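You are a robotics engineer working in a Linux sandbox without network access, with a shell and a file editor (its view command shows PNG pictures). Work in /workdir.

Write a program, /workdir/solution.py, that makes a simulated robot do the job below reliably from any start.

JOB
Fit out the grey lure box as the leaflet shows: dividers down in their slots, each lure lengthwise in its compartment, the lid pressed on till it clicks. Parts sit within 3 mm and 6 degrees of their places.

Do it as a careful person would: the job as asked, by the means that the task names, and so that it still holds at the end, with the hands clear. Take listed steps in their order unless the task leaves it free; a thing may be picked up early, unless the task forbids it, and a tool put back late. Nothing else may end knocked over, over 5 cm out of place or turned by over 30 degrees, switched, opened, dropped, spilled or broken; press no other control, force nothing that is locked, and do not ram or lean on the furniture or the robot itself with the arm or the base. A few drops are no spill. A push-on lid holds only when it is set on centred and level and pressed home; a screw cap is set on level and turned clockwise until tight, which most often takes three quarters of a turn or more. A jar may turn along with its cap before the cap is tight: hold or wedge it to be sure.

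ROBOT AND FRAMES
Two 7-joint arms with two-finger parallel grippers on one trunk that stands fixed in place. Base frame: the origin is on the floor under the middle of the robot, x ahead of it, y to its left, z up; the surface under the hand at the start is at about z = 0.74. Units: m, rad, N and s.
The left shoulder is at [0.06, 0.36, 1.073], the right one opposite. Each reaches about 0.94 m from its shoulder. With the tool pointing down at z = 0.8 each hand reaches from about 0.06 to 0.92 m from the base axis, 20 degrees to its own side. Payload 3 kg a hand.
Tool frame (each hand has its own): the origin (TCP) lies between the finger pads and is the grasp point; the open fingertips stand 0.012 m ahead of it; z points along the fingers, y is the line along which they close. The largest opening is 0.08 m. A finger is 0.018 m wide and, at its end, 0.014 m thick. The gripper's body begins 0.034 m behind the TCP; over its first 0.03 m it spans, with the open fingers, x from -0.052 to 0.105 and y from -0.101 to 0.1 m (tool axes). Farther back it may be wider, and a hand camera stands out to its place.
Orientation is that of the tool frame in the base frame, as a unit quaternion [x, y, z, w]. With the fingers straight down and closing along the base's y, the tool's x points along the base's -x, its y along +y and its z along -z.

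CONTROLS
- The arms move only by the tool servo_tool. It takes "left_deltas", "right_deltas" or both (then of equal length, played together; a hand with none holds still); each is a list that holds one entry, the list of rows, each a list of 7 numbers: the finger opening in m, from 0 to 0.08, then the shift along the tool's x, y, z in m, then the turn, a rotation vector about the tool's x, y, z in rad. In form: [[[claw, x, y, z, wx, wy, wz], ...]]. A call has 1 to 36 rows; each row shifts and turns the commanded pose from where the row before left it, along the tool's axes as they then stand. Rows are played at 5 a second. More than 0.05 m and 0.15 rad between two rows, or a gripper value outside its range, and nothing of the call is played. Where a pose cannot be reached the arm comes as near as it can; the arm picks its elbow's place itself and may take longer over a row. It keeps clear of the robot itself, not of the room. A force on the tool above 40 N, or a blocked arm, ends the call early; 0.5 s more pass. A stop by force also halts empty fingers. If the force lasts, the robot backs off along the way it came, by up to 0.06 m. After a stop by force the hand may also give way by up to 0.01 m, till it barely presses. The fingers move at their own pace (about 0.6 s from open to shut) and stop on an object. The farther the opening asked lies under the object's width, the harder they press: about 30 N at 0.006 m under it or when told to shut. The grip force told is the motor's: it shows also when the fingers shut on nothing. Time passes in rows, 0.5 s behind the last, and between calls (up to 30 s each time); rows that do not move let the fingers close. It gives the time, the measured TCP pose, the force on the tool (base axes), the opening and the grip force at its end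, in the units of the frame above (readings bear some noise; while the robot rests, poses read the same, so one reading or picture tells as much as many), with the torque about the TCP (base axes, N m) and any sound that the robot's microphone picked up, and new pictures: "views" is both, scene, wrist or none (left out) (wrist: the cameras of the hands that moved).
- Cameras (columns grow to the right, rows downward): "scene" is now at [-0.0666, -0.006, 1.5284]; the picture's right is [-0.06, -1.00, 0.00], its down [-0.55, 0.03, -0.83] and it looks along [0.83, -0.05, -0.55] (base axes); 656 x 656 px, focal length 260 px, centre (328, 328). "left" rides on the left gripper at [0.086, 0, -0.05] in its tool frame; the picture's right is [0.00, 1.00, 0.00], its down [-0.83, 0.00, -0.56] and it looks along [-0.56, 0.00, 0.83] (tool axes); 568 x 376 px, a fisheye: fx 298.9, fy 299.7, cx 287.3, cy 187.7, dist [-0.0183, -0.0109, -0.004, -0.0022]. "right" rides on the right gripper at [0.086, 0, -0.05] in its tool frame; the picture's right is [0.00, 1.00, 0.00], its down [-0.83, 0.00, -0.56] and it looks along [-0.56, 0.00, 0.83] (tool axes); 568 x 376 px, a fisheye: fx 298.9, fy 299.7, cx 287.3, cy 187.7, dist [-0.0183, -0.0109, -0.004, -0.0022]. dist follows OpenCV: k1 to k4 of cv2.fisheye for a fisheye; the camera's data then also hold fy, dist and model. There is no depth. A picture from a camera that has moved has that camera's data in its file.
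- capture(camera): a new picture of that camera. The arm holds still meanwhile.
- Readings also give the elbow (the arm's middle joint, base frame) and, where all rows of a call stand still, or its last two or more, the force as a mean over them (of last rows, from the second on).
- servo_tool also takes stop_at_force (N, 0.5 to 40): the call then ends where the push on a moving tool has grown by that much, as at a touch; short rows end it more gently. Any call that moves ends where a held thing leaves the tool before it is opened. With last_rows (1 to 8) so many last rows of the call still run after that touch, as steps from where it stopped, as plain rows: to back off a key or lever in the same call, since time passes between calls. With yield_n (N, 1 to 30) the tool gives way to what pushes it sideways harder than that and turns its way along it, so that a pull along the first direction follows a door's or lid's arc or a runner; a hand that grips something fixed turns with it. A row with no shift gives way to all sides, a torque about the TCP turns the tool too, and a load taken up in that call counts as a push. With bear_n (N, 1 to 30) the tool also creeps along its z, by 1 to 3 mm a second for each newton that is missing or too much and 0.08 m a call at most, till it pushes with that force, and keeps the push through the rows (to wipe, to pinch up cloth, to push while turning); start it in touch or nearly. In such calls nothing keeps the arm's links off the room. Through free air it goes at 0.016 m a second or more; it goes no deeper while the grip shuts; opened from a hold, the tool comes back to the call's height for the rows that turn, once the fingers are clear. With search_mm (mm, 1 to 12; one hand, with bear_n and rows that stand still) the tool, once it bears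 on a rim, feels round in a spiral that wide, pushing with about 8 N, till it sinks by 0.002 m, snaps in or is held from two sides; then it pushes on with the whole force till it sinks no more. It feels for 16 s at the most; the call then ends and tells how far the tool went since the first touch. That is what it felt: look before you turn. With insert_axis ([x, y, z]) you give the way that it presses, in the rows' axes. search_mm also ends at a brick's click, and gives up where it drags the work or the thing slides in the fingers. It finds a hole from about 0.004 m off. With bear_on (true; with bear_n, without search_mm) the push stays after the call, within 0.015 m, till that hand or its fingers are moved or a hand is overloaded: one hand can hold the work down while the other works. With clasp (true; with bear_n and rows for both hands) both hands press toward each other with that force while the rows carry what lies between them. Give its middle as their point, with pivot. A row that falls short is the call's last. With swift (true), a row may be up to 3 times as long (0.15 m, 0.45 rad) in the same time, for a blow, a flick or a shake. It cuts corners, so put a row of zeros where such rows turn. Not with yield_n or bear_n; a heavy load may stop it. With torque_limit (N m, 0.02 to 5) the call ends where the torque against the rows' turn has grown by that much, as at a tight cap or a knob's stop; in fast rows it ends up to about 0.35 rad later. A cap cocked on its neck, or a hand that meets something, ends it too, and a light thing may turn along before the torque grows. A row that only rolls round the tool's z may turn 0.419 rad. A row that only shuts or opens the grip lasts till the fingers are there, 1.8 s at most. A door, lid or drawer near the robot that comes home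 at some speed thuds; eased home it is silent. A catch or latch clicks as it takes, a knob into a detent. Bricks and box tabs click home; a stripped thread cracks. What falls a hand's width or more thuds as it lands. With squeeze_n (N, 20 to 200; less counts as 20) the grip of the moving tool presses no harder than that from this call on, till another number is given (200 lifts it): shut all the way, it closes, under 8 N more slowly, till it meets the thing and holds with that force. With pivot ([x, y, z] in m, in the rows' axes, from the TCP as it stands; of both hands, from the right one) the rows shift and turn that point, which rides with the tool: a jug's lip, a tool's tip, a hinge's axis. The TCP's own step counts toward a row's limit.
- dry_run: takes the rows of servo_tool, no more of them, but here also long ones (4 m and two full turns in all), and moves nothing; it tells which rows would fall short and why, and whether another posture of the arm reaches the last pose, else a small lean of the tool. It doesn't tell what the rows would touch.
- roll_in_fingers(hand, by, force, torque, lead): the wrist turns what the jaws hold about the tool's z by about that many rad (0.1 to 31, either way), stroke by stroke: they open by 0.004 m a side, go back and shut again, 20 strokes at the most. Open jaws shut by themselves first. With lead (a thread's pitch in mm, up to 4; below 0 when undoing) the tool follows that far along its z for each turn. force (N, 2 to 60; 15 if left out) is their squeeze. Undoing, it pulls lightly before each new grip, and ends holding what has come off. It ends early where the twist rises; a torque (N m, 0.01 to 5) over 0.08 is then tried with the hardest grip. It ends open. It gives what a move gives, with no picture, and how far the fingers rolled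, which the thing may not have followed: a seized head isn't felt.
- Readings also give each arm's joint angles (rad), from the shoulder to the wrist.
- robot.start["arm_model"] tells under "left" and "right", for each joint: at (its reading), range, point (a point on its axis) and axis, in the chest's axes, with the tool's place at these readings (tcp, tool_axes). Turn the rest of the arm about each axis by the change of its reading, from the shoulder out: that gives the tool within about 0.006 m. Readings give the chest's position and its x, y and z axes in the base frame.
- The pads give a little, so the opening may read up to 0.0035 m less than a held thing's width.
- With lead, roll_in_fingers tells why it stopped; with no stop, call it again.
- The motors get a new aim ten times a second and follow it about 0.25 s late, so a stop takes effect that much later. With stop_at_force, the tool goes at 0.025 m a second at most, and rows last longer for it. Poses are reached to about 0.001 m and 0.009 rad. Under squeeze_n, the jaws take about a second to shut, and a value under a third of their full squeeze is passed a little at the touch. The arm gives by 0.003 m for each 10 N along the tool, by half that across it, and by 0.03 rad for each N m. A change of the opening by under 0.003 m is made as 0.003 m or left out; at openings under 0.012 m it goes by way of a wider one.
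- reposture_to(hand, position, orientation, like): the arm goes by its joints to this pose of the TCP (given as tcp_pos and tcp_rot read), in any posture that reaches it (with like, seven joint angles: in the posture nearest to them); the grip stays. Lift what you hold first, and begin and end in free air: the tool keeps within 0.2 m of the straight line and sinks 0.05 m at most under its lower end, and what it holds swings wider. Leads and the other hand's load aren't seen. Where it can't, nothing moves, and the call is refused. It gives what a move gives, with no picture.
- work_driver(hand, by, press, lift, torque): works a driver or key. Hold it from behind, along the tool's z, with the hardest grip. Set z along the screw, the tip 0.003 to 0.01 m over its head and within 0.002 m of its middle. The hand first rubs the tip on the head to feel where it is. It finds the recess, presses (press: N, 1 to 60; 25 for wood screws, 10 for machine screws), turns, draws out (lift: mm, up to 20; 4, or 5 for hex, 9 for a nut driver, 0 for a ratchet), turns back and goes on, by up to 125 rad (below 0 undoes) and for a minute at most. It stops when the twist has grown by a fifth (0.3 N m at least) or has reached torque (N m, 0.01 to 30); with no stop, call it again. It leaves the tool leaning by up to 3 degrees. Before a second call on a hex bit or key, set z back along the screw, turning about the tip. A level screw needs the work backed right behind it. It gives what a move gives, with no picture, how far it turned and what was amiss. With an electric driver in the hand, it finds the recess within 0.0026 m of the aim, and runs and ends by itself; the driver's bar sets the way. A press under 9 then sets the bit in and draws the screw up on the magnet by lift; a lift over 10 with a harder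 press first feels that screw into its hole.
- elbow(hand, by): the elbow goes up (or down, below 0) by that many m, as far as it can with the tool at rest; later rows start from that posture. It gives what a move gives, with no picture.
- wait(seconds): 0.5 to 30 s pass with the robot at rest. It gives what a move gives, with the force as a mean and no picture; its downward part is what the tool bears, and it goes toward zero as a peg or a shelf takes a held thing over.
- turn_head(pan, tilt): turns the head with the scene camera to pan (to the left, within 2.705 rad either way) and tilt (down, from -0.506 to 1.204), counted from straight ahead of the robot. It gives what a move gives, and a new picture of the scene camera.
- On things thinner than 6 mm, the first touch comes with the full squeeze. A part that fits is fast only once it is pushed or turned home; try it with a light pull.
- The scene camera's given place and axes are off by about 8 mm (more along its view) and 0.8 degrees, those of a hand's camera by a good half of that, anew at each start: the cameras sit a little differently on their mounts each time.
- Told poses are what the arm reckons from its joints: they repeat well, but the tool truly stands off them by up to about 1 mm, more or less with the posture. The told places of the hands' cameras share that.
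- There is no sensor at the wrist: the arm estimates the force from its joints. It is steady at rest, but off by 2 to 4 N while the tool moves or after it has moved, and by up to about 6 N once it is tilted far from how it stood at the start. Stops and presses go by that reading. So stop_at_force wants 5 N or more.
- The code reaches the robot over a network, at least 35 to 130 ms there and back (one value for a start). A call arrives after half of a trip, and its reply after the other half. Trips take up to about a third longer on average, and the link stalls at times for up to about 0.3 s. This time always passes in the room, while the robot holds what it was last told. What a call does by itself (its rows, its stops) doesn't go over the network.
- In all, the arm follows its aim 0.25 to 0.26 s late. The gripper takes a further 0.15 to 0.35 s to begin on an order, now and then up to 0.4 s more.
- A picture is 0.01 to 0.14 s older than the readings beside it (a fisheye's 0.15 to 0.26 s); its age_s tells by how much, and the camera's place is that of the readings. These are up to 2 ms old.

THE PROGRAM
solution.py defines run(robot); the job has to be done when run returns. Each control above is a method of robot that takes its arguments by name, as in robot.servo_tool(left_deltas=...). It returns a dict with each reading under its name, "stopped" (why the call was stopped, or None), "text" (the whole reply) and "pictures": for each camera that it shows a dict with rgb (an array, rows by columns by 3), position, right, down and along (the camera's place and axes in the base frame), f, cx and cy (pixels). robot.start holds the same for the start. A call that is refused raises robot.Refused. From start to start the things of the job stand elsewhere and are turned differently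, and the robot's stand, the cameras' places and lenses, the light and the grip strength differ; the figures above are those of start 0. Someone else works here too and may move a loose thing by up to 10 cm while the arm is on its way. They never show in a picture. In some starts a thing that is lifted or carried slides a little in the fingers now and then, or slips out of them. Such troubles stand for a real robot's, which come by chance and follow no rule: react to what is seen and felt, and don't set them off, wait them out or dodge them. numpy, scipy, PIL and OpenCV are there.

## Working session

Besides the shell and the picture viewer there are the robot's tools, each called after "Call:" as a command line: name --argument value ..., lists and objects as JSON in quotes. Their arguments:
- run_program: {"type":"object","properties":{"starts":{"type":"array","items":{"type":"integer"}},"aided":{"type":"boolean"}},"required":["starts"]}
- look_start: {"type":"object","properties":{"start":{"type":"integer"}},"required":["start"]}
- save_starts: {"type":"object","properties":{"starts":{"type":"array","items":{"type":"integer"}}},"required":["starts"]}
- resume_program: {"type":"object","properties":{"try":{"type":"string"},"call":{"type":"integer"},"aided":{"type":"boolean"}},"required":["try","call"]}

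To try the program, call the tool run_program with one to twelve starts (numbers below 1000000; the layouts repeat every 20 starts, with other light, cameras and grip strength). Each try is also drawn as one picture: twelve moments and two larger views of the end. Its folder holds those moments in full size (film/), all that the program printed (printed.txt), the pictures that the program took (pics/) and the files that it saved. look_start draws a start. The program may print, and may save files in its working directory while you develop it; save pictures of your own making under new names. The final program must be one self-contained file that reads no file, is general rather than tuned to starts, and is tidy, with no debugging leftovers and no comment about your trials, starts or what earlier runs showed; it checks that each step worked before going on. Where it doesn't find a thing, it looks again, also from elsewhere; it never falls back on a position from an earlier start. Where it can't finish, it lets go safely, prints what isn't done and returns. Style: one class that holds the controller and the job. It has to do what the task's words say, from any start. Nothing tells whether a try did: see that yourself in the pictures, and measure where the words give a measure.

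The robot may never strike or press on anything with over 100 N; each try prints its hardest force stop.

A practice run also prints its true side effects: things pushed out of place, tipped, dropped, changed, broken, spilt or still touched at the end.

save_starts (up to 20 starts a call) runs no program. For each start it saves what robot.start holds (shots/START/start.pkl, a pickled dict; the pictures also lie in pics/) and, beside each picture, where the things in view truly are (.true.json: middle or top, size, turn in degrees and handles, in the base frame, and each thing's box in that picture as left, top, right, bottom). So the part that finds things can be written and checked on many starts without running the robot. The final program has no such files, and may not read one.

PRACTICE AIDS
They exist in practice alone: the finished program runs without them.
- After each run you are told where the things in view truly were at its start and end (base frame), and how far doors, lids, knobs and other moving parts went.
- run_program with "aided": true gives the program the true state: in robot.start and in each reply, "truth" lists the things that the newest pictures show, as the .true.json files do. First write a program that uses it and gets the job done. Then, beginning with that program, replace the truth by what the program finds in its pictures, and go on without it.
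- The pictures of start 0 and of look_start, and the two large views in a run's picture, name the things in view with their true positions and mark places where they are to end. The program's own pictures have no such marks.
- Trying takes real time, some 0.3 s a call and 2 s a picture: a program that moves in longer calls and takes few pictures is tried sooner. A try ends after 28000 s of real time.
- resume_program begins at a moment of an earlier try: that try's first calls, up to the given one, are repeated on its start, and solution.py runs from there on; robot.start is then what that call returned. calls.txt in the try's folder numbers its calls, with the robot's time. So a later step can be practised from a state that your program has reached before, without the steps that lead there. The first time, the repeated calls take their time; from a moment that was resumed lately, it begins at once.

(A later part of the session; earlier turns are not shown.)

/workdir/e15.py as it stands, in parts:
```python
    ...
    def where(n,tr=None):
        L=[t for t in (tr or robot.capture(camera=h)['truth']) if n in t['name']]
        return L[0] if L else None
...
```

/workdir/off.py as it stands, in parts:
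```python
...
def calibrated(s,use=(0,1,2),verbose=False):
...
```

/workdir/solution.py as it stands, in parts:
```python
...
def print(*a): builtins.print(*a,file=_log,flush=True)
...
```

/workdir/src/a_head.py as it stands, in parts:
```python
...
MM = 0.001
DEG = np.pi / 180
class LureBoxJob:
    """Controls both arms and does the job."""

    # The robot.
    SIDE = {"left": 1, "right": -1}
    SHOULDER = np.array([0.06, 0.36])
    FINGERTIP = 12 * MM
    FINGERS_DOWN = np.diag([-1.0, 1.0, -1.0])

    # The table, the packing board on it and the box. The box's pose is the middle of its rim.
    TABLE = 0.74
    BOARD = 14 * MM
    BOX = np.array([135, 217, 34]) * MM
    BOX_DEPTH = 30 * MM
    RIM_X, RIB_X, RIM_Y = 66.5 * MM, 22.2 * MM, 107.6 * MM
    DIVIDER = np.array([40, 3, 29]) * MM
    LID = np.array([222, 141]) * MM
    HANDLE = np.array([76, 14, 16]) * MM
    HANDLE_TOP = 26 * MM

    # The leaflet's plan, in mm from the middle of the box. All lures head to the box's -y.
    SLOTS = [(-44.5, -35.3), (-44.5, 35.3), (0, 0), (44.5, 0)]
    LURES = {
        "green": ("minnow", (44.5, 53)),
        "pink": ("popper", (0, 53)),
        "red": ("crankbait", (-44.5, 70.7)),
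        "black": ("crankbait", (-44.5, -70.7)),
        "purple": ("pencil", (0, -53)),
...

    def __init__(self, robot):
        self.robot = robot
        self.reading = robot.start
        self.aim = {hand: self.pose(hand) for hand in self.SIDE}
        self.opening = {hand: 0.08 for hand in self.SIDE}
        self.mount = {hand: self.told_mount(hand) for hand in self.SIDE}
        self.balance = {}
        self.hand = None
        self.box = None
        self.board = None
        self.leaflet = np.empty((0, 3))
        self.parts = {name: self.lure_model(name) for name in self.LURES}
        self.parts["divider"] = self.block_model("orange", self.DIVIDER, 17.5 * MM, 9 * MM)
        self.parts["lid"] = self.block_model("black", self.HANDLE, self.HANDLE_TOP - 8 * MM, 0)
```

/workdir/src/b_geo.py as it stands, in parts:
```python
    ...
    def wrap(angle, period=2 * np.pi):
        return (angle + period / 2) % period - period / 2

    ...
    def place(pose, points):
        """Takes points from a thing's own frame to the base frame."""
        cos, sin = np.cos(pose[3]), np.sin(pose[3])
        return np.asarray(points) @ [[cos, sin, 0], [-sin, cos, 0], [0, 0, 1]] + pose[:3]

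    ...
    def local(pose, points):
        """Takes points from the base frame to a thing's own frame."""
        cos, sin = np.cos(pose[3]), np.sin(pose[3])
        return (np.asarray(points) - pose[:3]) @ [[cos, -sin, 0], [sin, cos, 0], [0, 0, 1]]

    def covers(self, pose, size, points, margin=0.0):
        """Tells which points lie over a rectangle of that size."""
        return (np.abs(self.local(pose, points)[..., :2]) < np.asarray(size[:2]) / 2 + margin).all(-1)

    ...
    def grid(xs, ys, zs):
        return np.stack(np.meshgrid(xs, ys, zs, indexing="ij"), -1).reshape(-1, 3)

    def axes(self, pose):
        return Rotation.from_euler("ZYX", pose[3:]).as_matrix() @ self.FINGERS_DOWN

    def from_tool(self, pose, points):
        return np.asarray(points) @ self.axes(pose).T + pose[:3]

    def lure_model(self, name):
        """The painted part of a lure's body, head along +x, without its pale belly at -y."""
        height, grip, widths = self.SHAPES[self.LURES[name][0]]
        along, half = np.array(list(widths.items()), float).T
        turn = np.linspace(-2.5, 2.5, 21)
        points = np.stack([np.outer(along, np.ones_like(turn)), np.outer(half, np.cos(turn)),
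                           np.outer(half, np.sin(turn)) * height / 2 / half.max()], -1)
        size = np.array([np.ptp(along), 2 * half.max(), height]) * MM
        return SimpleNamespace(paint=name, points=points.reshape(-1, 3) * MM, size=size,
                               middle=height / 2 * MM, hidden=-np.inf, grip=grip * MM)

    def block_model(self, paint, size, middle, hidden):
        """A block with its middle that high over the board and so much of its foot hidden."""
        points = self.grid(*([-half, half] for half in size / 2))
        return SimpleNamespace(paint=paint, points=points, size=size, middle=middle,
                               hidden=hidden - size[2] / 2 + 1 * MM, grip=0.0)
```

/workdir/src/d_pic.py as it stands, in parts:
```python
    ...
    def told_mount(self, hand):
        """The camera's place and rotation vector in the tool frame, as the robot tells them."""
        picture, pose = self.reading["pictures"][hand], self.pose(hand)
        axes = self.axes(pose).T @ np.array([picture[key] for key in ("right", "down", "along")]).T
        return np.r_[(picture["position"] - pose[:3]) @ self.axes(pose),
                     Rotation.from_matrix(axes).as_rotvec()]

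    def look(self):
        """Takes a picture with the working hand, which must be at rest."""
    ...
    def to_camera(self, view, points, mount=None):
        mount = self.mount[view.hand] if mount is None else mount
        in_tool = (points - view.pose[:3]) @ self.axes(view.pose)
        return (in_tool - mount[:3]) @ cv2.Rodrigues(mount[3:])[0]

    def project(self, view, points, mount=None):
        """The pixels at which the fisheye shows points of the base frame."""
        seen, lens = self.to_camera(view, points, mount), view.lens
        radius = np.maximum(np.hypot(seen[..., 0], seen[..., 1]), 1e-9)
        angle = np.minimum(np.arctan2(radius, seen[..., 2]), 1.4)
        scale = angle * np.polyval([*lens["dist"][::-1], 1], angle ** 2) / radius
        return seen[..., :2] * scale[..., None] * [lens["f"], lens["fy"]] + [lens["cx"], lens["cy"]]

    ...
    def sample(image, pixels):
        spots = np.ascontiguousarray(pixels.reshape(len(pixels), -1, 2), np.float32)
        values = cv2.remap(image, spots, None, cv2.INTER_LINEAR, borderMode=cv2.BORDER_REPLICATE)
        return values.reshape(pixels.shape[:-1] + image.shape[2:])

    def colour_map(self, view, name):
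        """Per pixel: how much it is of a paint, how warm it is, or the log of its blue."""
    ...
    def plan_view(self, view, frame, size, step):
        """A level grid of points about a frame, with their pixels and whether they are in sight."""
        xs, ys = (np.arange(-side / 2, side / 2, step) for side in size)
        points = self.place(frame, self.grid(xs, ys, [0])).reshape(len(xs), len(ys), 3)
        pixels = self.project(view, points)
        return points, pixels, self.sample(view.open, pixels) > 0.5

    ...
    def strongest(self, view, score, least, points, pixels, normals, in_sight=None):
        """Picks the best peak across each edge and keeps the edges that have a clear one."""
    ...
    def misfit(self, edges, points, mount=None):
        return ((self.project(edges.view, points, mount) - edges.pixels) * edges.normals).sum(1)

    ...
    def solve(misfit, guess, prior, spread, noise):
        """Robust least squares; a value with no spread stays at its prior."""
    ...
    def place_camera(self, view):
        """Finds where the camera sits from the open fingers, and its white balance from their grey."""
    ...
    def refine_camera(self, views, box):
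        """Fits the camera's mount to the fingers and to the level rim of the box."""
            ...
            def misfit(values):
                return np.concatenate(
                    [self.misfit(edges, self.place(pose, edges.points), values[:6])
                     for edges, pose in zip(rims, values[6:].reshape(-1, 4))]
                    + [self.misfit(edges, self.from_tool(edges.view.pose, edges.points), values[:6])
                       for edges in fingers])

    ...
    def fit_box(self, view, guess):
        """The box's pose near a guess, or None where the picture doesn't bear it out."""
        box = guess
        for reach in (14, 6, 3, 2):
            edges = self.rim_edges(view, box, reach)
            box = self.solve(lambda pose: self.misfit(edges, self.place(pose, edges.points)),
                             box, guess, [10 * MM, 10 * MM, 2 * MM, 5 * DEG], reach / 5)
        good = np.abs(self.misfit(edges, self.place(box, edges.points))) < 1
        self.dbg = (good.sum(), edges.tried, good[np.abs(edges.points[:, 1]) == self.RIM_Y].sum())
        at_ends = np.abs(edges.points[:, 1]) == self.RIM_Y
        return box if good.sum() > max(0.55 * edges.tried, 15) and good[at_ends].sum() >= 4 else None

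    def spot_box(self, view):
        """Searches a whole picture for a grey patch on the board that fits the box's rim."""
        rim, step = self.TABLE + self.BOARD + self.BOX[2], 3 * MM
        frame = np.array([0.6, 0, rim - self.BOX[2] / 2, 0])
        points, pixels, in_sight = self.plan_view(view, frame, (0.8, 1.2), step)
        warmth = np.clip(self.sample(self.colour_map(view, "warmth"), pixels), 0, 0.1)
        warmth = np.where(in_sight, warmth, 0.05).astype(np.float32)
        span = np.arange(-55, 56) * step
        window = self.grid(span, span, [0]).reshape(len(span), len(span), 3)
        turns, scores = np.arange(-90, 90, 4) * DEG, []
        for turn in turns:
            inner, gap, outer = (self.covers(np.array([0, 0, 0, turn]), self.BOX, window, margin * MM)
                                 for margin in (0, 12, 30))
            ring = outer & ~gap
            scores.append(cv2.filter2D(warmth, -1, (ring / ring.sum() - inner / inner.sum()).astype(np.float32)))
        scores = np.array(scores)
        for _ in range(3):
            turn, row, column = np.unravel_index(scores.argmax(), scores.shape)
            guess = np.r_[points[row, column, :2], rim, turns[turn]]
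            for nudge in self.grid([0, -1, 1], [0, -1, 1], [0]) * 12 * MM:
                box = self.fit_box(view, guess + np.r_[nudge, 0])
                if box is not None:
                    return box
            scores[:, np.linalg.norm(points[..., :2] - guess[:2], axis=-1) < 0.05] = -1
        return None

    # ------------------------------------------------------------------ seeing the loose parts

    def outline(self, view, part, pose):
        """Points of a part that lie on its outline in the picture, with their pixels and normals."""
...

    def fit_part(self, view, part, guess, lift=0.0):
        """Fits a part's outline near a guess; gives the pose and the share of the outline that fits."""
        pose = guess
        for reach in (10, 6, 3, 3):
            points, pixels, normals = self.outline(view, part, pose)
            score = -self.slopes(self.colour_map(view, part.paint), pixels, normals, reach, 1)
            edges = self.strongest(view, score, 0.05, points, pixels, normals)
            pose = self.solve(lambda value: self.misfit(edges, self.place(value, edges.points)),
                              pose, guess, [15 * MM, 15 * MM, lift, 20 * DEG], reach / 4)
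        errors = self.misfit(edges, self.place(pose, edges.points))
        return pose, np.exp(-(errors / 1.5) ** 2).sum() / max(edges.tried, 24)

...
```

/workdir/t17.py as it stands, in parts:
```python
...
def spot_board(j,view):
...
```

View /workdir/v/o.png

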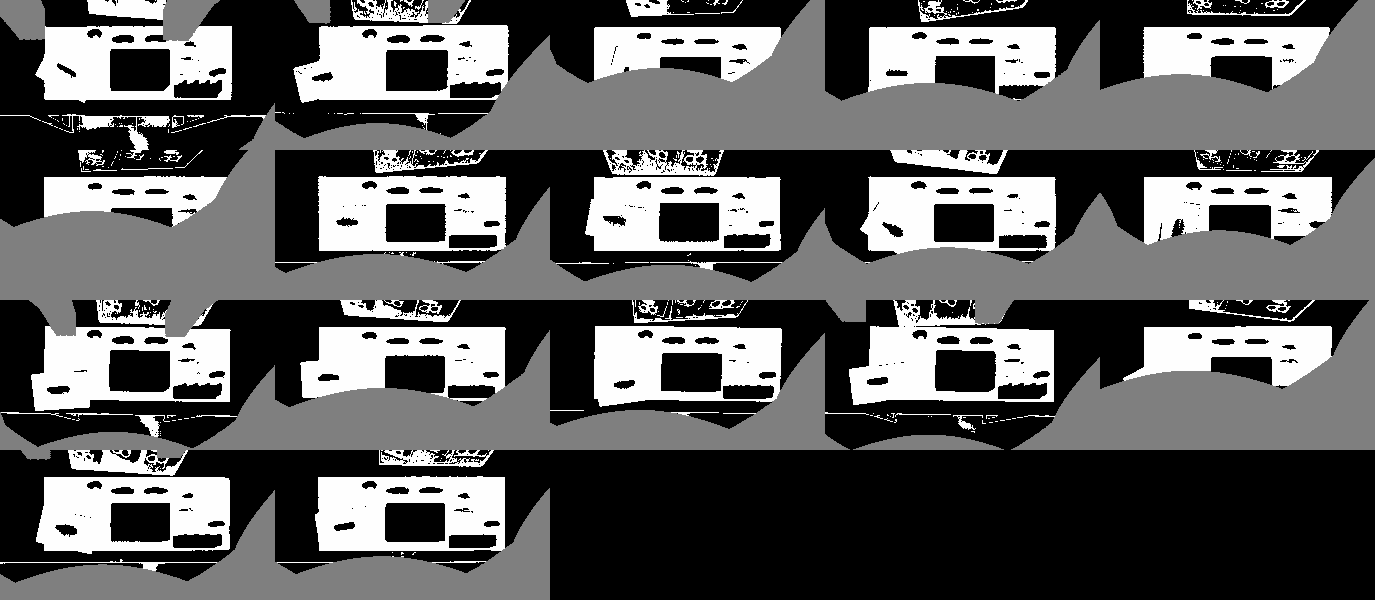

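```bash
cd /workdir && python3 - <<'E'
import re
a=open('src/a_head.py').read()
a=a.replace('''    FINGERS_DOWN = np.diag([-1.0, 1.0, -1.0])
''','''    FINGERS_DOWN = np.diag([-1.0, 1.0, -1.0])
    EASY_REACH = 0.7
''')
a=a.replace('''    BOARD = 14 * MM
''','''    BOARD = np.array([300, 750, 14]) * MM
''')
a=a.replace('''    BOX_DEPTH = 30 * MM
''','''    BOX_DEPTH = 30 * MM
    RIM = TABLE + BOARD[2] + BOX[2]
    CLEAR = RIM + 27 * MM
''')
a=a.replace('''    HANDLE = np.array([76, 14, 16]) * MM
    HANDLE_TOP = 26 * MM
''','''    HANDLE = np.array([75, 13.3, 14]) * MM
''')
a=a[:a.index('    def __init__')]+'''    def __init__(self, robot):
        self.robot = robot
        self.reading = robot.start
        self.hand = "left"
        self.opening = {hand: 0.08 for hand in self.SIDE}
        self.mount = {hand: self.told_mount(hand) for hand in self.SIDE}
        self.balance = {}
        self.parts = {name: self.lure_model(name) for name in self.LURES}
        self.parts["divider"] = self.divider_model()
        self.parts["lid"] = self.handle_model()
        self.box = None
        self.board = None
        self.rack = []
        self.seen = {}
        self.taken_from = None

'''
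open('src/a_head.py','w').write(a)
b=open('src/b_geo.py').read()
b=b[:b.index('        return SimpleNamespace(paint=name')]+'''        return SimpleNamespace(paint=name, points=points.reshape(-1, 3) * MM, size=size,
                               middle=size[2] / 2, hidden=-np.inf, grip=[grip * MM, 0, 6 * MM],
                               opening=36 * MM, gaps=(12 * MM, 27 * MM))

    def divider_model(self):
        """A divider as it stands in the rack, whose rails hide its foot."""
        return SimpleNamespace(paint="orange", points=self.corners(self.DIVIDER), size=self.DIVIDER,
                               middle=17.5 * MM, hidden=-4.5 * MM, grip=[0, 0, 13.5 * MM],
                               opening=20 * MM, gaps=(1 * MM, 4 * MM))

    def handle_model(self):
        """The black handle in the middle of the clear lid."""
        return SimpleNamespace(paint="black", points=self.corners(self.HANDLE), size=self.HANDLE,
                               middle=18.3 * MM, hidden=-np.inf, grip=[0, 0, 6.7 * MM],
                               opening=40 * MM, gaps=(11 * MM, 16 * MM))

    def goal_of(self, name):
        """The pose in which a lure is to lie in the box."""
        height = self.parts[name].middle - self.BOX_DEPTH
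        spot = self.place(self.box, [*np.array(self.LURES[name][1]) * MM, height])
        return np.r_[spot, self.box[3] - np.pi / 2]

    def slot_pose(self, slot):
        """The pose of a divider that is down in its slot."""
        height = self.DIVIDER[2] / 2 - self.BOX_DEPTH
        return np.r_[self.place(self.box, [*np.array(slot) * MM, height]), self.box[3]]

'''
b=b.replace('''    def axes(self, pose):''','''    def corners(self, size):
        return self.grid(*([-half, half] for half in size / 2))

    def axes(self, pose):''')
b=b.replace('''    def lure_model(self, name):
        """The painted part of a lure's body, head along +x, without its pale belly at -y."""''','''    def to_tool(self, pose, points):
        return (np.asarray(points) - pose[:3]) @ self.axes(pose)

    # A part's model holds: its paint, points that span its outline, its size, the height of its
    # middle over what it lies on, the height under which it is hidden, the point to grip it at,
    # the opening to come with, and the range of the gap between fingers that hold it.

    def lure_model(self, name):
        """The painted part of a lure's body, head along +x, without its pale belly at -y."""''')
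open('src/b_geo.py','w').write(b)

d=open('src/d_pic.py').read()
d=d.replace('''        in_tool = (points - view.pose[:3]) @ self.axes(view.pose)
        return (in_tool - mount[:3]) @ cv2.Rodrigues(mount[3:])[0]''','''        return (self.to_tool(view.pose, points) - mount[:3]) @ cv2.Rodrigues(mount[3:])[0]''')
d=d.replace('''        return np.r_[(picture["position"] - pose[:3]) @ self.axes(pose),
                     Rotation.from_matrix(axes).as_rotvec()]''','''        return np.r_[self.to_tool(pose, picture["position"]), Rotation.from_matrix(axes).as_rotvec()]''')
d=d.replace('''        self.dbg = (good.sum(), edges.tried, good[np.abs(edges.points[:, 1]) == self.RIM_Y].sum())
''','')
d=d.replace('''        rim, step = self.TABLE + self.BOARD + self.BOX[2], 3 * MM
        frame = np.array([0.6, 0, rim - self.BOX[2] / 2, 0])''','''        step = 3 * MM
        frame = np.array([0.6, 0, self.RIM - self.BOX[2] / 2, 0])''').replace('np.r_[points[row, column, :2], rim, turns[turn]]','np.r_[points[row, column, :2], self.RIM, turns[turn]]')
d=d.replace('''    # ------------------------------------------------------------------ seeing the loose parts
''','''    def spot_board(self, view):
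        """The pose of the board's top: the rectangle that holds most of the colour round the box."""
        step, fits = 2 * MM, []
        for turn in np.arange(-12, 12.1) * DEG:
            frame = np.r_[self.box[:2], self.TABLE + self.BOARD[2], self.box[3] + turn]
            points, pixels, in_sight = self.plan_view(view, frame, self.BOARD[:2] + 0.35, step)
            warmth = self.sample(self.colour_map(view, "warmth"), pixels)
            ring = self.covers(self.box, self.BOX, points, 0.03) & ~self.covers(self.box, self.BOX, points, 0.015)
            alike = np.abs(warmth / np.median(warmth[ring]) - 1) < 0.6
            score = cv2.blur(np.where(alike, 1.0, -1.0) * in_sight, np.rint(self.BOARD[1::-1] / step).astype(int),
                             borderType=cv2.BORDER_CONSTANT)
            fits.append((score.max(), np.r_[points.reshape(-1, 3)[score.argmax()], frame[3]]))
        return max(fits, key=lambda fit: fit[0])[1]

    # ------------------------------------------------------------------ seeing the loose parts
''')
d=d[:d.index('    def fit_part')]+'''    def fit_part(self, view, part, guess, spread=(15 * MM, 15 * MM, 0, 20 * DEG)):
        """Fits a part's outline near a guess; gives the pose and the share of the outline that fits."""
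        pose = guess
        for reach in (10, 6, 3, 3):
            points, pixels, normals = self.outline(view, part, pose)
            score = -self.slopes(self.colour_map(view, part.paint), pixels, normals, reach, 1)
            edges = self.strongest(view, score, 0.05, points, pixels, normals)
            pose = self.solve(lambda value: self.misfit(edges, self.place(value, edges.points)),
                              pose, guess, spread, reach / 4)
        errors = self.misfit(edges, self.place(pose, edges.points))
        return pose, np.exp(-(errors / 1.5) ** 2).sum() / max(edges.tried, 24)

    def spot_parts(self, view, part, ground, size, field):
        """The poses of all such parts on a level rectangle and in a mask of pixels, surest first."""
        step = 1.5 * MM
        points, pixels, _ = self.plan_view(view, ground + [0, 0, part.middle, 0], size, step)
        mask = self.sample(self.colour_map(view, part.paint) * field, pixels) > 0.5
        mask = cv2.morphologyEx(mask.astype(np.uint8), cv2.MORPH_CLOSE, np.ones((3, 3), np.uint8))
        count, labels, stats, _ = cv2.connectedComponentsWithStats(mask)
        found = []
        for label in range(1, count):
            if not 0.25 * np.prod(part.size[:2]) < stats[label, cv2.CC_STAT_AREA] * step ** 2 < 0.004:
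                continue
            middle = points[labels == label].mean(0)
            guesses = [np.r_[middle, turn] for turn in np.arange(-90, 90, 12) * DEG]
            guess = max(guesses, key=lambda pose: self.contrast(view, part, pose, 5))
            pose, share = max((self.fit_part(view, part, guess + [0, 0, 0, turn]) for turn in (0, np.pi)),
                              key=lambda fit: fit[1])
            contrast = self.contrast(view, part, pose, 4)
            if min(share, contrast) > 0.3 and share + contrast > 0.9:
                found.append((share + contrast, pose))
        return [pose for _, pose in sorted(found, key=lambda fit: -fit[0])]

    def loose_parts(self, view, name):
        """The poses of the parts of that name which are seen on the board round the box."""
        edges = self.grid(*(np.linspace(-half, half, 9) for half in self.BOX[:2] / 2), [0, -self.BOX[2]])
        box = np.rint(self.project(view, self.place(self.box, edges))).astype(np.int32)
        field = cv2.fillConvexPoly(view.open.copy(), cv2.convexHull(box), 0)
        found = self.spot_parts(view, self.parts[name], self.board, self.BOARD[:2] + 0.04, field)
        if name == "black" and "lid" in self.seen:
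            found = [pose for pose in found if not self.covers(self.seen["lid"], self.HANDLE, pose[:3], 0.01)]
        return found

    def packed_lure(self, view, name):
        """The pose of a lure in its compartment, or None if it isn't there."""
        part, goal = self.parts[name], self.goal_of(name)
        if name == "black":
            pose, share = self.trace_part(view, part, goal, 1.5 * MM, 4 * DEG)
            pose, share = self.trace_part(view, part, pose, 0.3 * MM, 0.6 * DEG)
            return pose if share > 0.65 else None
        floor = goal - [0, 0, part.middle, 0]
        found = self.spot_parts(view, part, floor, (part.size[0] + 0.03, 0.05), view.open)
        return found[0] if found else None

    def trace_part(self, view, part, guess, shift, turn):
        """Tries poses in steps round a guess for the outline that follows any edges best.

        It finds a dark part among shadows, where its edges may as well be light as dark.
        """
        shade = np.log(view.rgb.max(-1) + 8)
        slope = np.dstack([cv2.Sobel(shade, cv2.CV_32F, *order) / 8 for order in ((1, 0), (0, 1))])
        steps = np.arange(-8, 9)
        shifts, fits = self.grid(steps, steps, [0]) * shift, []
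        for pose in guess + np.outer(steps, [0, 0, 0, turn]):
            points, _, normals = self.outline(view, part, pose)
            slopes = self.sample(slope, self.project(view, self.place(pose, points) + shifts[:, None]))
            across, along = (np.abs((slopes * way).sum(-1)) for way in (normals, normals[:, ::-1] * [1, -1]))
            score = np.tanh(np.maximum(across - along, 0) / 0.05).mean(1)
            fits.append((pose + np.r_[shifts[score.argmax()], 0], score.max()))
        return max(fits, key=lambda fit: fit[1])

    def divider_foot(self, view, depth):
        """The middle of the held divider's lower edge in the tool frame, from its visible corner."""
        xs, ys = np.arange(-12, 9, 0.1) * MM, np.arange(-4, 4.1, 0.2) * MM
        corner = self.grid(xs + self.DIVIDER[0] / 2, ys, [depth]).reshape(len(xs), len(ys), 3)
        pixels = self.project(view, self.from_tool(view.pose, corner))
        paint = self.sample(self.colour_map(view, "orange"), pixels)
        end = gaussian_filter1d(paint.sum(1), 5, order=1).argmin()
        across = paint[max(end - 40, 0):end + 1].sum(0)
        return np.array([xs[end], across @ ys / max(across.sum(), 1e-6), depth])

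'''
open('src/d_pic.py','w').write(d)
E
cat > src/c_move.py <<'E'
    # ------------------------------------------------------------------ moving

    def pose(self, hand=None):
        hand = hand or self.hand
        axes = Rotation.from_quat(self.reading[hand + "_tcp_rot"]).as_matrix() @ self.FINGERS_DOWN
        return np.r_[self.reading[hand + "_tcp_pos"], Rotation.from_matrix(axes).as_euler("ZYX")]

    def gap(self):
        return self.reading[self.hand + "_finger_gap"]

    def play(self, steps, **options):
        """Plays steps of the working hand and one that stands still; gives why it stopped, or None."""
        rows = [[self.opening[self.hand], *map(float, step)] for step in [*steps, np.zeros(6)]]
        for first in range(0, len(rows), 36):
            deltas = {self.hand + "_deltas": [rows[first:first + 36]]}
            self.reading = self.robot.servo_tool(**deltas, **options)
            if self.reading["stopped"]:
                break
        return self.reading["stopped"]

    def move(self, goal, step=0.04, **options):
        """Moves straight to a pose; gives why it stopped, or None."""
        way = goal - self.pose()
        count = int(max(np.linalg.norm(way[:3]) / step, np.abs(way[3:]).sum() / 0.14)) + 1
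        poses = np.linspace(self.pose(), goal, count + 1)
        return self.play([np.r_[self.to_tool(start, end[:3]),
                                Rotation.from_matrix(self.axes(start).T @ self.axes(end)).as_rotvec()]
                          for start, end in zip(poses, poses[1:])], **options)

    def go(self, goal):
        """Moves through free air, where any stop is a trouble."""
        stop = self.move(goal)
        if stop:
            raise RuntimeError(stop)

    def at_height(self, height, pose=None):
        pose = self.pose() if pose is None else pose
        return np.r_[pose[:2], height, pose[3:]]

    def rise(self, height=CLEAR):
        if self.pose()[2] < height - 2 * MM:
            self.go(self.at_height(height))

    def lower(self, height, force, step=4 * MM):
        """Sinks to a height or till the force has grown by so much; tells whether it met something."""
        return bool(self.move(self.at_height(height), step, stop_at_force=force))

    def set_fingers(self, opening):
        self.opening[self.hand] = float(min(opening, 0.08))
        self.play([])

    def holding(self):
        return self.opening[self.hand] == 0 and self.gap() > 0.8 * MM

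    def park(self):
        self.rise(self.CLEAR + 0.08)
        self.opening[self.hand] = 0.08
        self.go(np.array([0.4, 0.5 * self.SIDE[self.hand], 1.02, 0, 0, 0]))

    def use(self, *spots):
        """Changes hands if the other one reaches these spots and the working one barely does."""
        reach = {hand: max(np.linalg.norm(spot[:2] - self.SHOULDER * [1, side]) for spot in spots)
                 for hand, side in self.SIDE.items()}
        best = min(reach, key=reach.get)
        if best != self.hand and reach[self.hand] > self.EASY_REACH:
            self.park()
            self.hand = best
            if best not in self.balance:
                self.find_box()

E
cat > src/e_find.py <<'E'
    # ------------------------------------------------------------------ looking for things

    def look_at(self, spot, height, back, pitch=0.0):
        """Takes a picture from so high over a spot and so far towards the robot."""
        pose = np.array([0, 0, 0, 0, pitch, 0])
        pose[:3] = spot[:3] + [-back, 0, height] - self.from_tool(pose, self.mount[self.hand][:3])
        self.go(pose)
        return self.look()

    def look_into_box(self, spot):
        """Looks steeply down at a spot in the box, and notes where the box is."""
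        view = self.look_at(self.at_height(self.RIM, spot), 0.12, 0.03, 12 * DEG)
        self.see_box(view)
        return view

    def see_box(self, view):
        box = self.fit_box(view, self.at_height(self.RIM, self.box))
        if box is None:
            raise RuntimeError("the box is not where it was last seen")
        self.box = box

    def find_box(self):
        """Finds the box from high up; gives that picture. On first use it calibrates the camera."""
        self.opening[self.hand] = 0.08
        spots = [] if self.box is None else [self.box[:2]]
        for spot in spots + [(0.48, 0.05), (0.58, -0.1), (0.58, 0.2), (0.4, -0.15), (0.4, 0.25)]:
            view = self.look_at(np.r_[spot, self.RIM], 0.29, 0.15)
            fresh = self.hand not in self.balance
            if fresh:
                self.place_camera(view)
                view = self.look()
            box = self.spot_box(view)
            if box is not None:
                break
        else:
            raise RuntimeError("the box is not in sight")
        self.box = box
        if self.hand not in self.calibrated:
            views = [self.look_at(box, 0.15, 0.07, 12 * DEG), self.look_at(box, 0.13, 0.14, -12 * DEG),
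                     self.look_at(box, 0.29, 0.14)]
            self.refine_camera(views, box)
            self.calibrated.add(self.hand)
            view = views[-1]
            self.see_box(view)
        return view

    def note_parts(self, view):
        """Notes where a picture shows the lid and the loose lures; gives the names of those."""
        found = {}
        for name in ["lid", *self.LURES]:
            for pose in self.loose_parts(view, name)[:1]:
                self.seen[name] = found[name] = pose
        return found

    def find(self, name):
        """Looks for a loose part where it was last seen, then from higher up all over the board."""
        looks = [(self.seen[name], 0.17)] if name in self.seen else []
        looks += [(self.place(self.board, [x, y, 0]), 0.28) for x in (0, 0.08) for y in (-0.2, 0, 0.2)]
        for spot, height in looks:
            self.use(spot)
            view = self.look_at(spot, height, height / 2)
            found = self.loose_parts(view, name)
            if found:
                self.note_parts(view)
                self.seen[name] = found[0]
                return found[0]
        raise RuntimeError(f"no loose {name} is in sight")

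E
cat > src/f_hand.py <<'E'
    # ------------------------------------------------------------------ handling parts

    def grasp_pose(self, part, pose):
        """The hand's pose that grips a part across its length, with the wrist turned the easy way."""
        easy = -30 * DEG * self.SIDE[self.hand]
        return np.r_[self.place(pose, part.grip), easy + self.wrap(pose[3] - easy, np.pi), 0, 0]

    def pick_up(self, name, pose):
        """Grips a part and lifts it; gives its pose and the hand's as they were at the grip."""
        part = self.parts[name]
        self.opening[self.hand] = part.opening
        for _ in range(4):
            above = self.grasp_pose(part, pose)
            self.go(self.at_height(max(above[2] + 0.05, self.CLEAR), above))
            view = self.look()
            pose, share = self.fit_part(view, part, pose)
            if share < 0.35 or self.contrast(view, part, pose, 4) < 0.3:
                raise RuntimeError(f"the {name} is not where it was last seen")
            grasp = self.grasp_pose(part, pose)
            if np.linalg.norm((grasp - view.pose)[:2]) < 3 * MM and abs(grasp[3] - view.pose[3]) < 3 * DEG:
                break
        else:
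            raise RuntimeError(f"the hand does not get over the {name}")
        if self.move(grasp, 15 * MM, stop_at_force=8):
            raise RuntimeError(f"the fingers met something on their way to the {name}")
        self.set_fingers(0)
        self.taken_from = self.pose()
        if not part.gaps[0] < self.gap() < part.gaps[1]:
            raise RuntimeError(f"the fingers missed the {name}")
        return pose

    def seat_in_hand(self, view, part, expected):
        """The middle of a held part in the tool frame; it is a trouble if that isn't as expected."""
        guess = np.r_[self.from_tool(view.pose, expected[:3]), view.pose[3] + expected[3]]
        pose, share = self.fit_part(view, part, guess)
        return np.r_[self.to_tool(view.pose, pose[:3]), expected[3]], share

    def carry(self, goal):
        self.go(goal)
        if not self.holding():
            raise RuntimeError("the part left the fingers")

    def release(self):
        self.set_fingers(self.gap() + 12 * MM)
        self.taken_from = None

    def let_go(self):
        """Sets whatever the hand holds down where it was taken, and lifts the hand clear."""
        if self.holding() and self.taken_from is not None:
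            if np.linalg.norm((self.pose() - self.taken_from)[:3]) > 5 * MM:
                self.rise(max(self.pose()[2], self.taken_from[2] + 0.05))
                for _ in range(2):
                    self.move(self.at_height(self.pose()[2], self.taken_from))
                self.lower(self.taken_from[2], 8)
        self.release()
        self.rise(self.CLEAR + 0.02)

    def drag(self, name, pose, goal):
        """Slides a lure to a goal under the shut fingertips."""
        way = (goal - pose)[:3] * [1, 1, 0]
        start = pose[:3] + way * min(0.5, 5 * MM / max(np.linalg.norm(way), 1e-6))
        end = self.place(goal, self.local(pose, start))
        turn = self.wrap(goal[3] - pose[3])
        top = pose[2] + self.parts[name].size[2] / 2 + self.FINGERTIP
        self.opening[self.hand] = 0.0
        self.go(np.r_[start[:2], self.CLEAR, self.box[3] - turn / 2, 0, 0])
        self.go(np.r_[start[:2], self.CLEAR - 5 * MM, self.box[3] - turn / 2, 0, 0])
        if not self.lower(top - 5 * MM, 5, 3 * MM) or self.pose()[2] > top + 8 * MM:
            raise RuntimeError(f"the fingertips did not come down on the {name} lure")
        self.move(self.pose() - [0, 0, 1.2 * MM, 0, 0, 0])
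        self.move(self.pose() + np.r_[(end - start)[:2], 0, turn, 0, 0], 3 * MM, stop_at_force=15)
        self.rise()

    def obstacles(self, name):
        """The rectangles of all that stands round a lure, as pose and size."""
        things = [(self.box, self.BOX)] + [(pose, (0.05, 0.044)) for pose in self.rack]
        return things + [(pose, self.LID if other == "lid" else self.parts[other].size)
                         for other, pose in self.seen.items() if other not in (name, "divider")]

    def has_room(self, name, pose, shifts, margin):
        """Tells for each shift of a lure whether the hand could grip it there."""
        part = self.parts[name]
        grasp, shifts = self.grasp_pose(part, pose), shifts[:, None]
        tips, shanks = (self.from_tool(grasp, self.grid([-0.01, 0, 0.01], np.linspace(-half, half, 9), [0])) + shifts
                        for half in part.opening / 2 + np.array([15, 27]) * MM)
        body = self.from_tool(grasp, self.grid([-0.052, 0.105], [-0.101, 0.101], [0])) + shifts
        blocked = self.covers(self.box, self.BOX, shanks, margin)
        blocked |= ~self.covers(self.board, self.BOARD, tips, -margin) & (self.local(self.board, tips)[..., 0] < 0)
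        for thing, size in self.obstacles(name):
            blocked |= self.covers(thing, size, tips, margin)
        # The leaflet leans back from just behind the board.
        at_leaflet = self.local(self.board, body)[..., 0] > self.BOARD[0] / 2 + 0.04 - margin
        return ~blocked.any(1) & ~at_leaflet.any(1)

    def free_spot(self, name, pose):
        """The nearest pose with room for the hand that a lure can be slid to."""
        part, steps = self.parts[name], np.arange(-0.15, 0.15, 0.005)
        shifts = self.grid(steps, steps, [0])
        shifts = shifts[self.has_room(name, pose, shifts, 4 * MM)]
        body = self.place(pose, part.points[::7] * 0.8)
        for shift in sorted(shifts, key=np.linalg.norm):
            swept = body + np.linspace(0.2, 1, 12)[:, None, None] * shift
            if self.covers(self.board, self.BOARD, swept[-1]).all() and not any(
                    self.covers(thing, size, swept).any() for thing, size in self.obstacles(name)):
                return pose + np.r_[shift, 0]
        raise RuntimeError(f"there is no room to grip the {name} lure")

    def way_to_compartment(self, name):
        """Places to carry a lure through so that it passes over no other lure's compartment."""
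        goal = np.array(self.LURES[name][1]) * MM
        half = np.array([0.09, self.BOX[1] / 2 + self.parts[name].size[0] / 2 + 0.01])
        side = 0 if goal[0] > 0.02 or abs(goal[1]) < 0.02 else 1
        entry = goal.copy()
        entry[side] = np.sign(goal[side]) * half[side]
        start = self.local(self.box, self.pose()[:3])[:2]
        corners = [half * [x, y] for x in (1, -1) for y in (1, -1)]
        ways = [[entry]] + [[one, entry] for one in corners]
        ways += [[one, other, entry] for one in corners for other in corners]

        def cost(way):
            points = np.linspace([start, *way[:-1]], way, 30)
            over_box = (np.abs(points) < half - 5 * MM).all(-1).mean(0)
            near_edge = (points[..., 0] < -0.07).mean(0)
            return np.linalg.norm(points[-1] - points[0], axis=1) @ (1 + 50 * over_box + 3 * near_edge) + 0.01 * len(way)

        return [self.place(self.box, [*spot, 0]) for spot in [*min(ways, key=cost), goal]]

E
cat > src/g_job.py <<'E'
    # ------------------------------------------------------------------ the steps of the job
    # Each step looks first, and tells whether its work is done; if not, it is called again.

    def survey(self):
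        """Moves both hands out of the way and finds the box, the board and the parts."""
        for self.hand in ("right", "left"):
            self.park()
        view = self.find_box()
        self.board = self.spot_board(view)
        self.rack = self.loose_parts(view, "divider")
        self.note_parts(view)
        return True

    def divider_is_down(self, slot):
        goal = self.slot_pose(slot)
        self.use(goal)
        view = self.look_into_box(goal + [0, 0.045 * self.SIDE[self.hand], 0, 0])
        goal = self.slot_pose(slot)
        pose, share = self.fit_part(view, self.parts["divider"], goal, (0, 0, 10 * MM, 0))
        return share > 0.3 and abs(pose[2] - goal[2]) < 3 * MM

    def set_divider(self, slot):
        if self.rack:
            self.seen.setdefault("divider", self.rack[0])
        divider = self.find("divider")
        self.use(divider, self.slot_pose(slot))
        divider = self.pick_up("divider", divider)
        depth = self.pose()[2] - divider[2] + self.DIVIDER[2] / 2
        height = self.RIM + depth + 10 * MM
        self.carry(self.at_height(height))
        self.carry(np.r_[self.slot_pose(slot)[:2], height, self.box[3], 0, 0])
        for nudge in self.grid([0, 1, -1], [0, 1, -1], [0]) * 0.8 * MM:
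            for _ in range(3):
                view = self.look()
                self.see_box(view)
                foot = self.divider_foot(view, depth)
                if abs(foot[0]) > 2.5 * MM:
                    raise RuntimeError("the divider slid in the fingers")
                way = (self.slot_pose(slot)[:3] + nudge - self.from_tool(view.pose, foot))[:2]
                self.carry(np.r_[view.pose[:2] + way, height - 4 * MM, self.box[3], 0, 0])
                if np.linalg.norm(way) < 1 * MM:
                    break
            seat = self.box[2] - self.BOX_DEPTH + depth
            self.lower(seat - 5 * MM, 6)
            if seat + 2.5 * MM < self.pose()[2] < seat + self.BOX_DEPTH - 6 * MM:
                self.lower(seat - 5 * MM, 15, 2 * MM)
            if self.pose()[2] < seat + 2.5 * MM:
                self.release()
                self.rise()
                return self.divider_is_down(slot)
            self.carry(self.at_height(height))
        raise RuntimeError("the divider does not enter its slot")

    def pack_lure(self, name):
        part = self.parts[name]
        lure = self.find(name)
        self.use(lure, self.goal_of(name))
        if not self.has_room(name, lure, np.zeros((1, 3)), 0)[0]:
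            self.drag(name, lure, self.free_spot(name, lure))
            return False
        lure = self.pick_up(name, lure)
        view = self.look()
        expected = np.r_[self.to_tool(view.pose, lure[:3]), np.round((lure[3] - view.pose[3]) / np.pi) * np.pi]
        held, share = self.seat_in_hand(view, part, expected)
        if share < 0.25 or abs(held[0] - expected[0]) > 6 * MM:
            raise RuntimeError(f"the {name} lure lies badly between the fingers")
        head_to_camera = np.cos(held[3]) < 0
        yaw = self.box[3] + (np.pi / 2 if head_to_camera else -np.pi / 2)
        self.carry(self.at_height(self.CLEAR))
        for spot in self.way_to_compartment(name):
            goal = np.r_[spot[:2], self.CLEAR, yaw, 0, 0]
            goal[:2] -= (self.axes(goal) @ held[:3])[:2]
            self.carry(goal)
        view = self.look()
        self.see_box(view)
        now, share = self.seat_in_hand(view, part, held)
        drop = np.r_[self.goal_of(name)[:2], self.box[2] + 14.5 * MM, yaw, 6 * DEG * (1 if head_to_camera else -1), 0]
        drop[:2] -= (self.axes(drop) @ (expected[:3] * [1, 0, 1]))[:2]
        self.move(drop, 5 * MM, stop_at_force=6)
        self.release()
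        self.rise()
        del self.seen[name]
        return self.packed_lure(self.look_into_box(self.goal_of(name)), name) is not None

    def centre_lure(self, name):
        """Slides a packed lure to its place if it lies off it."""
        self.use(self.goal_of(name))
        lure = self.packed_lure(self.look_into_box(self.goal_of(name)), name)
        if lure is None:
            raise RuntimeError(f"the {name} lure is not seen in its compartment")
        goal = self.goal_of(name)
        turn = self.wrap(goal[3] - lure[3], np.pi)
        if np.linalg.norm((goal - lure)[:2]) < 1.5 * MM and abs(turn) < 3 * DEG:
            return True
        self.drag(name, lure, np.r_[goal[:3], lure[3] + turn])
        return False

    def close_lid(self):
        part = self.parts["lid"]
        handle = self.find("lid")
        self.use(handle, self.box)
        handle = self.pick_up("lid", handle)
        view = self.look()
        held, share = self.seat_in_hand(view, part, np.r_[self.to_tool(view.pose, handle[:3]), 0])
        yaw = self.box[3] + np.pi / 2 * np.sign(view.pose[3] - self.box[3])
        self.carry(self.at_height(self.CLEAR + 0.035))
        over = np.r_[self.box[:2], self.CLEAR + 0.035, yaw, 0, 0]
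        self.carry(np.r_[self.from_tool(over, [0.045, 0, 0]), over[3:]])
        view = self.look()
        self.see_box(view)
        now, share = self.seat_in_hand(view, part, held)
        if np.linalg.norm((now - held)[:3]) > 1.5 * MM:
            raise RuntimeError("the lid slid in the fingers")
        shut = self.box[2] + 11.3 * MM + held[2]
        over = np.r_[self.box[:2], shut + 20 * MM, self.box[3] + np.pi / 2 * np.sign(yaw), 0, 0]
        over[:2] -= (self.axes(over) @ held[:3])[:2]
        self.carry(over)
        self.carry(over)
        self.lower(shut - 8 * MM, 6, 3 * MM)
        if self.pose()[2] > shut + 5 * MM:
            raise RuntimeError("the lid does not go over the box's rim")
        for force in (25, 35):
            if "snap" in self.reading["text"]:
                break
            self.lower(shut - 20 * MM, force, 2 * MM)
        clicked = "snap" in self.reading["text"]
        self.release()
        self.rise(self.CLEAR + 0.05)
        return clicked

    # ------------------------------------------------------------------ the job

    def persist(self, step, *arguments):
        """Repeats a step till it is done. After a trouble it lets go and looks for the box anew."""
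        troubled = False
        for _ in range(8):
            try:
                if troubled:
                    self.let_go()
                    self.find_box()
                    troubled = False
                if step(*arguments):
                    return True
            except RuntimeError as trouble:
                print("Trouble:", trouble)
                troubled = True
        return False

    def run(self):
        steps = [("finding the box", self.survey)]
        steps += [(f"divider {number}", self.set_divider, slot) for number, slot in enumerate(self.SLOTS, 1)]
        for name in self.LURES:
            steps += [(f"{name} lure", self.pack_lure, name), (f"centring the {name} lure", self.centre_lure, name)]
        steps += [("lid", self.close_lid)]
        while steps and self.persist(*steps[0][1:]):
            del steps[0]
        self.let_go()
        self.park()
        print("Not done: " + ", ".join(step[0] for step in steps) if steps else "The box is fitted out.")


def run(robot):
    LureBoxJob(robot).run()
E
sed -i 's/        self.balance = {}/        self.balance = {}\n        self.calibrated = set()/' src/a_head.py
cat > devfoot.py <<'E'


# ---- development logging only
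import pickle, functools, traceback
_log=open('log.txt','w')
np.set_printoptions(precision=1,suppress=True,linewidth=200)
def _p(*a): print(*a,file=_log,flush=True)
def _f(j,v):
    if isinstance(v,np.ndarray) and v.shape in((4,),(6,)) and j.box is not None and v[2]>0.5:
        return str(np.r_[(v[:2]-j.box[:2])*1000,v[2]*1000,np.degrees(v[3:])])
    if isinstance(v,np.ndarray) and v.size<7: return str(v*1000)
    if isinstance(v,(tuple,list)): return '('+', '.join(_f(j,x) for x in v)+')'
    if isinstance(v,SimpleNamespace): return getattr(v,'paint',None) or 'v%d'%v.n
    if isinstance(v,float): return '%.4g'%v
    return str(v)[:90]
_S=SimpleNamespace(n=0,d=0,truth=None)
def _true(j,view,key,near):
    L=[t for t in (view.truth or []) if key in t['name']]
    if not L: return ''
    t=min(L,key=lambda t:np.linalg.norm(np.array(t['centre'])-near[:3]))
    bx=[t for t in view.truth if 'grey' in t['name']]
    return 'TRUE est-true %s rel.box %s yaw %s tilt %s z %s'%((near[:3]-t['centre'])*1000,bx and (np.array(t['centre'])-bx[0]['centre'])[:2]*1000,t['yaw'],t['tilt'],t['foot_top_z'])
def _wrap(name,extra=None,pre=False):
    f=getattr(LureBoxJob,name)
    def g(j,*a,**k):
        if pre: _p(' '*_S.d+'>',name,_f(j,a),'t',j.reading['time_s'],j.hand)
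        _S.d+=1
        try: r=f(j,*a,**k)
        except Exception as e:
            _S.d-=1; _p(' '*_S.d+'!',name,str(e)[:150]); raise
        _S.d-=1
        if not pre or r is not None: _p(' '*_S.d+('<' if pre else '-'),name,'' if pre else _f(j,a),'=',_f(j,r),extra(j,a,r) if extra else '')
        return r
    setattr(LureBoxJob,name,g)
def _look(j,f=LureBoxJob.look):
    cap=j.robot.capture; got={}
    class R:
        def capture(s,**k): got['r']=cap(**k); return got['r']
    robot=j.robot; j.robot=R()
    try: v=f(j)
    finally: j.robot=robot
    _S.n+=1; v.n=_S.n; v.truth=got['r'].get('truth')
    pickle.dump(dict(pictures=got['r']['pictures'],truth=v.truth,pose=(v.pose[:3],j.axes(v.pose)),gap=v.gap,state={k:getattr(j,k) for k in('mount','balance','box','board','seen','rack')}),open('v%d.pkl'%v.n,'wb'))
    return v
LureBoxJob.look=_look
KEY=dict(divider='orange',lid='clear')
for n in ('survey','set_divider','pack_lure','centre_lure','close_lid','let_go','drag','divider_is_down','find_box'):
    if hasattr(LureBoxJob,n): _wrap(n,pre=True)
_wrap('find'); _wrap('pick_up',lambda j,a,r:'gap %.4f'%j.gap()); _wrap('free_spot'); _wrap('spot_board')
_wrap('see_box',lambda j,a,r:'%s yaw %.2f '%(j.box[:3]*1000,np.degrees(j.box[3]))+_true(j,a[0],'grey',j.box-[0,0,0.017,0])[:36])
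_wrap('packed_lure',lambda j,a,r:'' if r is None else 'err %s '%((r-j.goal_of(a[1]))*[1000,1000,1000,57.3])+_true(j,a[0],a[1],r))
_wrap('seat_in_hand',lambda j,a,r:_true(j,a[0],'clear' if a[1] is j.parts['lid'] else a[1].paint,j.from_tool(a[0].pose,r[0][:3] if isinstance(r,tuple) else r[:3])))
_wrap('divider_foot',lambda j,a,r:_true(j,a[0],'orange',j.from_tool(a[0].pose,r-[0,0,0.0145])))
_wrap('lower',lambda j,a,r:'at %s F %s %s'%(_f(j,j.pose()),j.reading[j.hand+'_force'],[l for l in j.reading['text'].split('\n') if 'heard' in l] or ''))
def _play(j,*a,f=LureBoxJob.play,**k):
    r=f(j,*a,**k); h=[l for l in j.reading['text'].split('\n') if 'heard' in l]
    if h or (r and 'force' not in r) or (r and not k): _p(' '*_S.d+'* play',r,h,_f(j,j.pose()),j.gap())
    return r
LureBoxJob.play=_play
E
cat > dev.sh <<'E'
#!/bin/bash
cd /workdir; cat src/[a-z]_*.py devfoot.py $1 > solution.py; python3 -c "import ast;ast.parse(open('solution.py').read())"
E
chmod +x dev.sh; ./dev.sh; python3 -m pyflakes solution.py 2>&1 | head; wc solution.py
```

```text
python3.13: No module named pyflakes
 1008  5937 52455 solution.py
```

Call:
run_program --starts '[0]' --aided true

```text
start 0: the program ran to its end; ended at 307 s after 261 calls; force stops 0; side effects: none; picture: runs/019_start0/film.png
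truly, at the start (base frame, m): orange divider middle [0.558, -0.215, 0.771], turned -90.0 degrees; orange divider middle [0.558, -0.257, 0.771], turned -90.0 degrees; orange divider middle [0.558, -0.299, 0.771], turned -90.0 degrees; orange divider middle [0.558, -0.341, 0.771], turned -90.0 degrees; green minnow lure middle [0.68, -0.245, 0.762], turned -76.0 degrees; blue minnow lure middle [0.755, 0.01, 0.762], turned -76.0 degrees; pink popper lure middle [0.625, -0.245, 0.763], turned -88.0 degrees; purple pencil lure middle [0.755, -0.12, 0.762], turned -76.0 degrees; red crankbait lure middle [0.625, -0.355, 0.763], turned -81.0 degrees; yellow crankbait lure middle [0.775, 0.12, 0.763], turned -81.0 degrees; black crankbait lure middle [0.735, -0.245, 0.763], turned -81.0 degrees; clear lid middle [0.625, 0.223, 0.767], turned 61.0 degrees; grey lure box middle [0.625, -0.05, 0.771], turned -90.0 degrees; lure packing board middle [0.67, -0.05, 0.753], turned -90.0 degrees
truly, at the end (base frame, m): orange divider middle [0.557, -0.215, 0.771], turned -90.0 degrees; orange divider middle [0.558, -0.256, 0.771], turned -90.0 degrees; orange divider middle [0.559, -0.298, 0.771], turned -90.0 degrees; orange divider middle [0.561, -0.34, 0.771], turned -90.0 degrees; green minnow lure middle [0.68, -0.245, 0.762], turned -76.0 degrees; blue minnow lure middle [0.755, 0.01, 0.762], turned -76.0 degrees; pink popper lure middle [0.625, -0.245, 0.763], turned -88.0 degrees; purple pencil lure middle [0.755, -0.12, 0.762], turned -76.0 degrees; red crankbait lure middle [0.625, -0.355, 0.763], turned -81.0 degrees; yellow crankbait lure middle [0.775, 0.12, 0.763], turned -81.0 degrees; black crankbait lure middle [0.735, -0.245, 0.763], turned -81.0 degrees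; clear lid middle [0.625, 0.223, 0.767], turned 61.0 degrees
Trouble: the divider slid in the fingers
Trouble: the divider slid in the fingers
Trouble: the divider does not enter its slot
Trouble: the divider slid in the fingers
Trouble: the divider slid in the fingers
Trouble: the divider slid in the fingers
Trouble: the divider does not enter its slot
Trouble: the divider slid in the fingers
Not done: divider 1, divider 2, divider 3, divider 4, green lure, centring the green lure, pink lure, centring the pink lure, red lure, centring the red lure, black lure, centring the black lure, purple lure, centring the purple lure, blue lure, centring the blue lure, yellow lure, centring the yellow lure, lid
```

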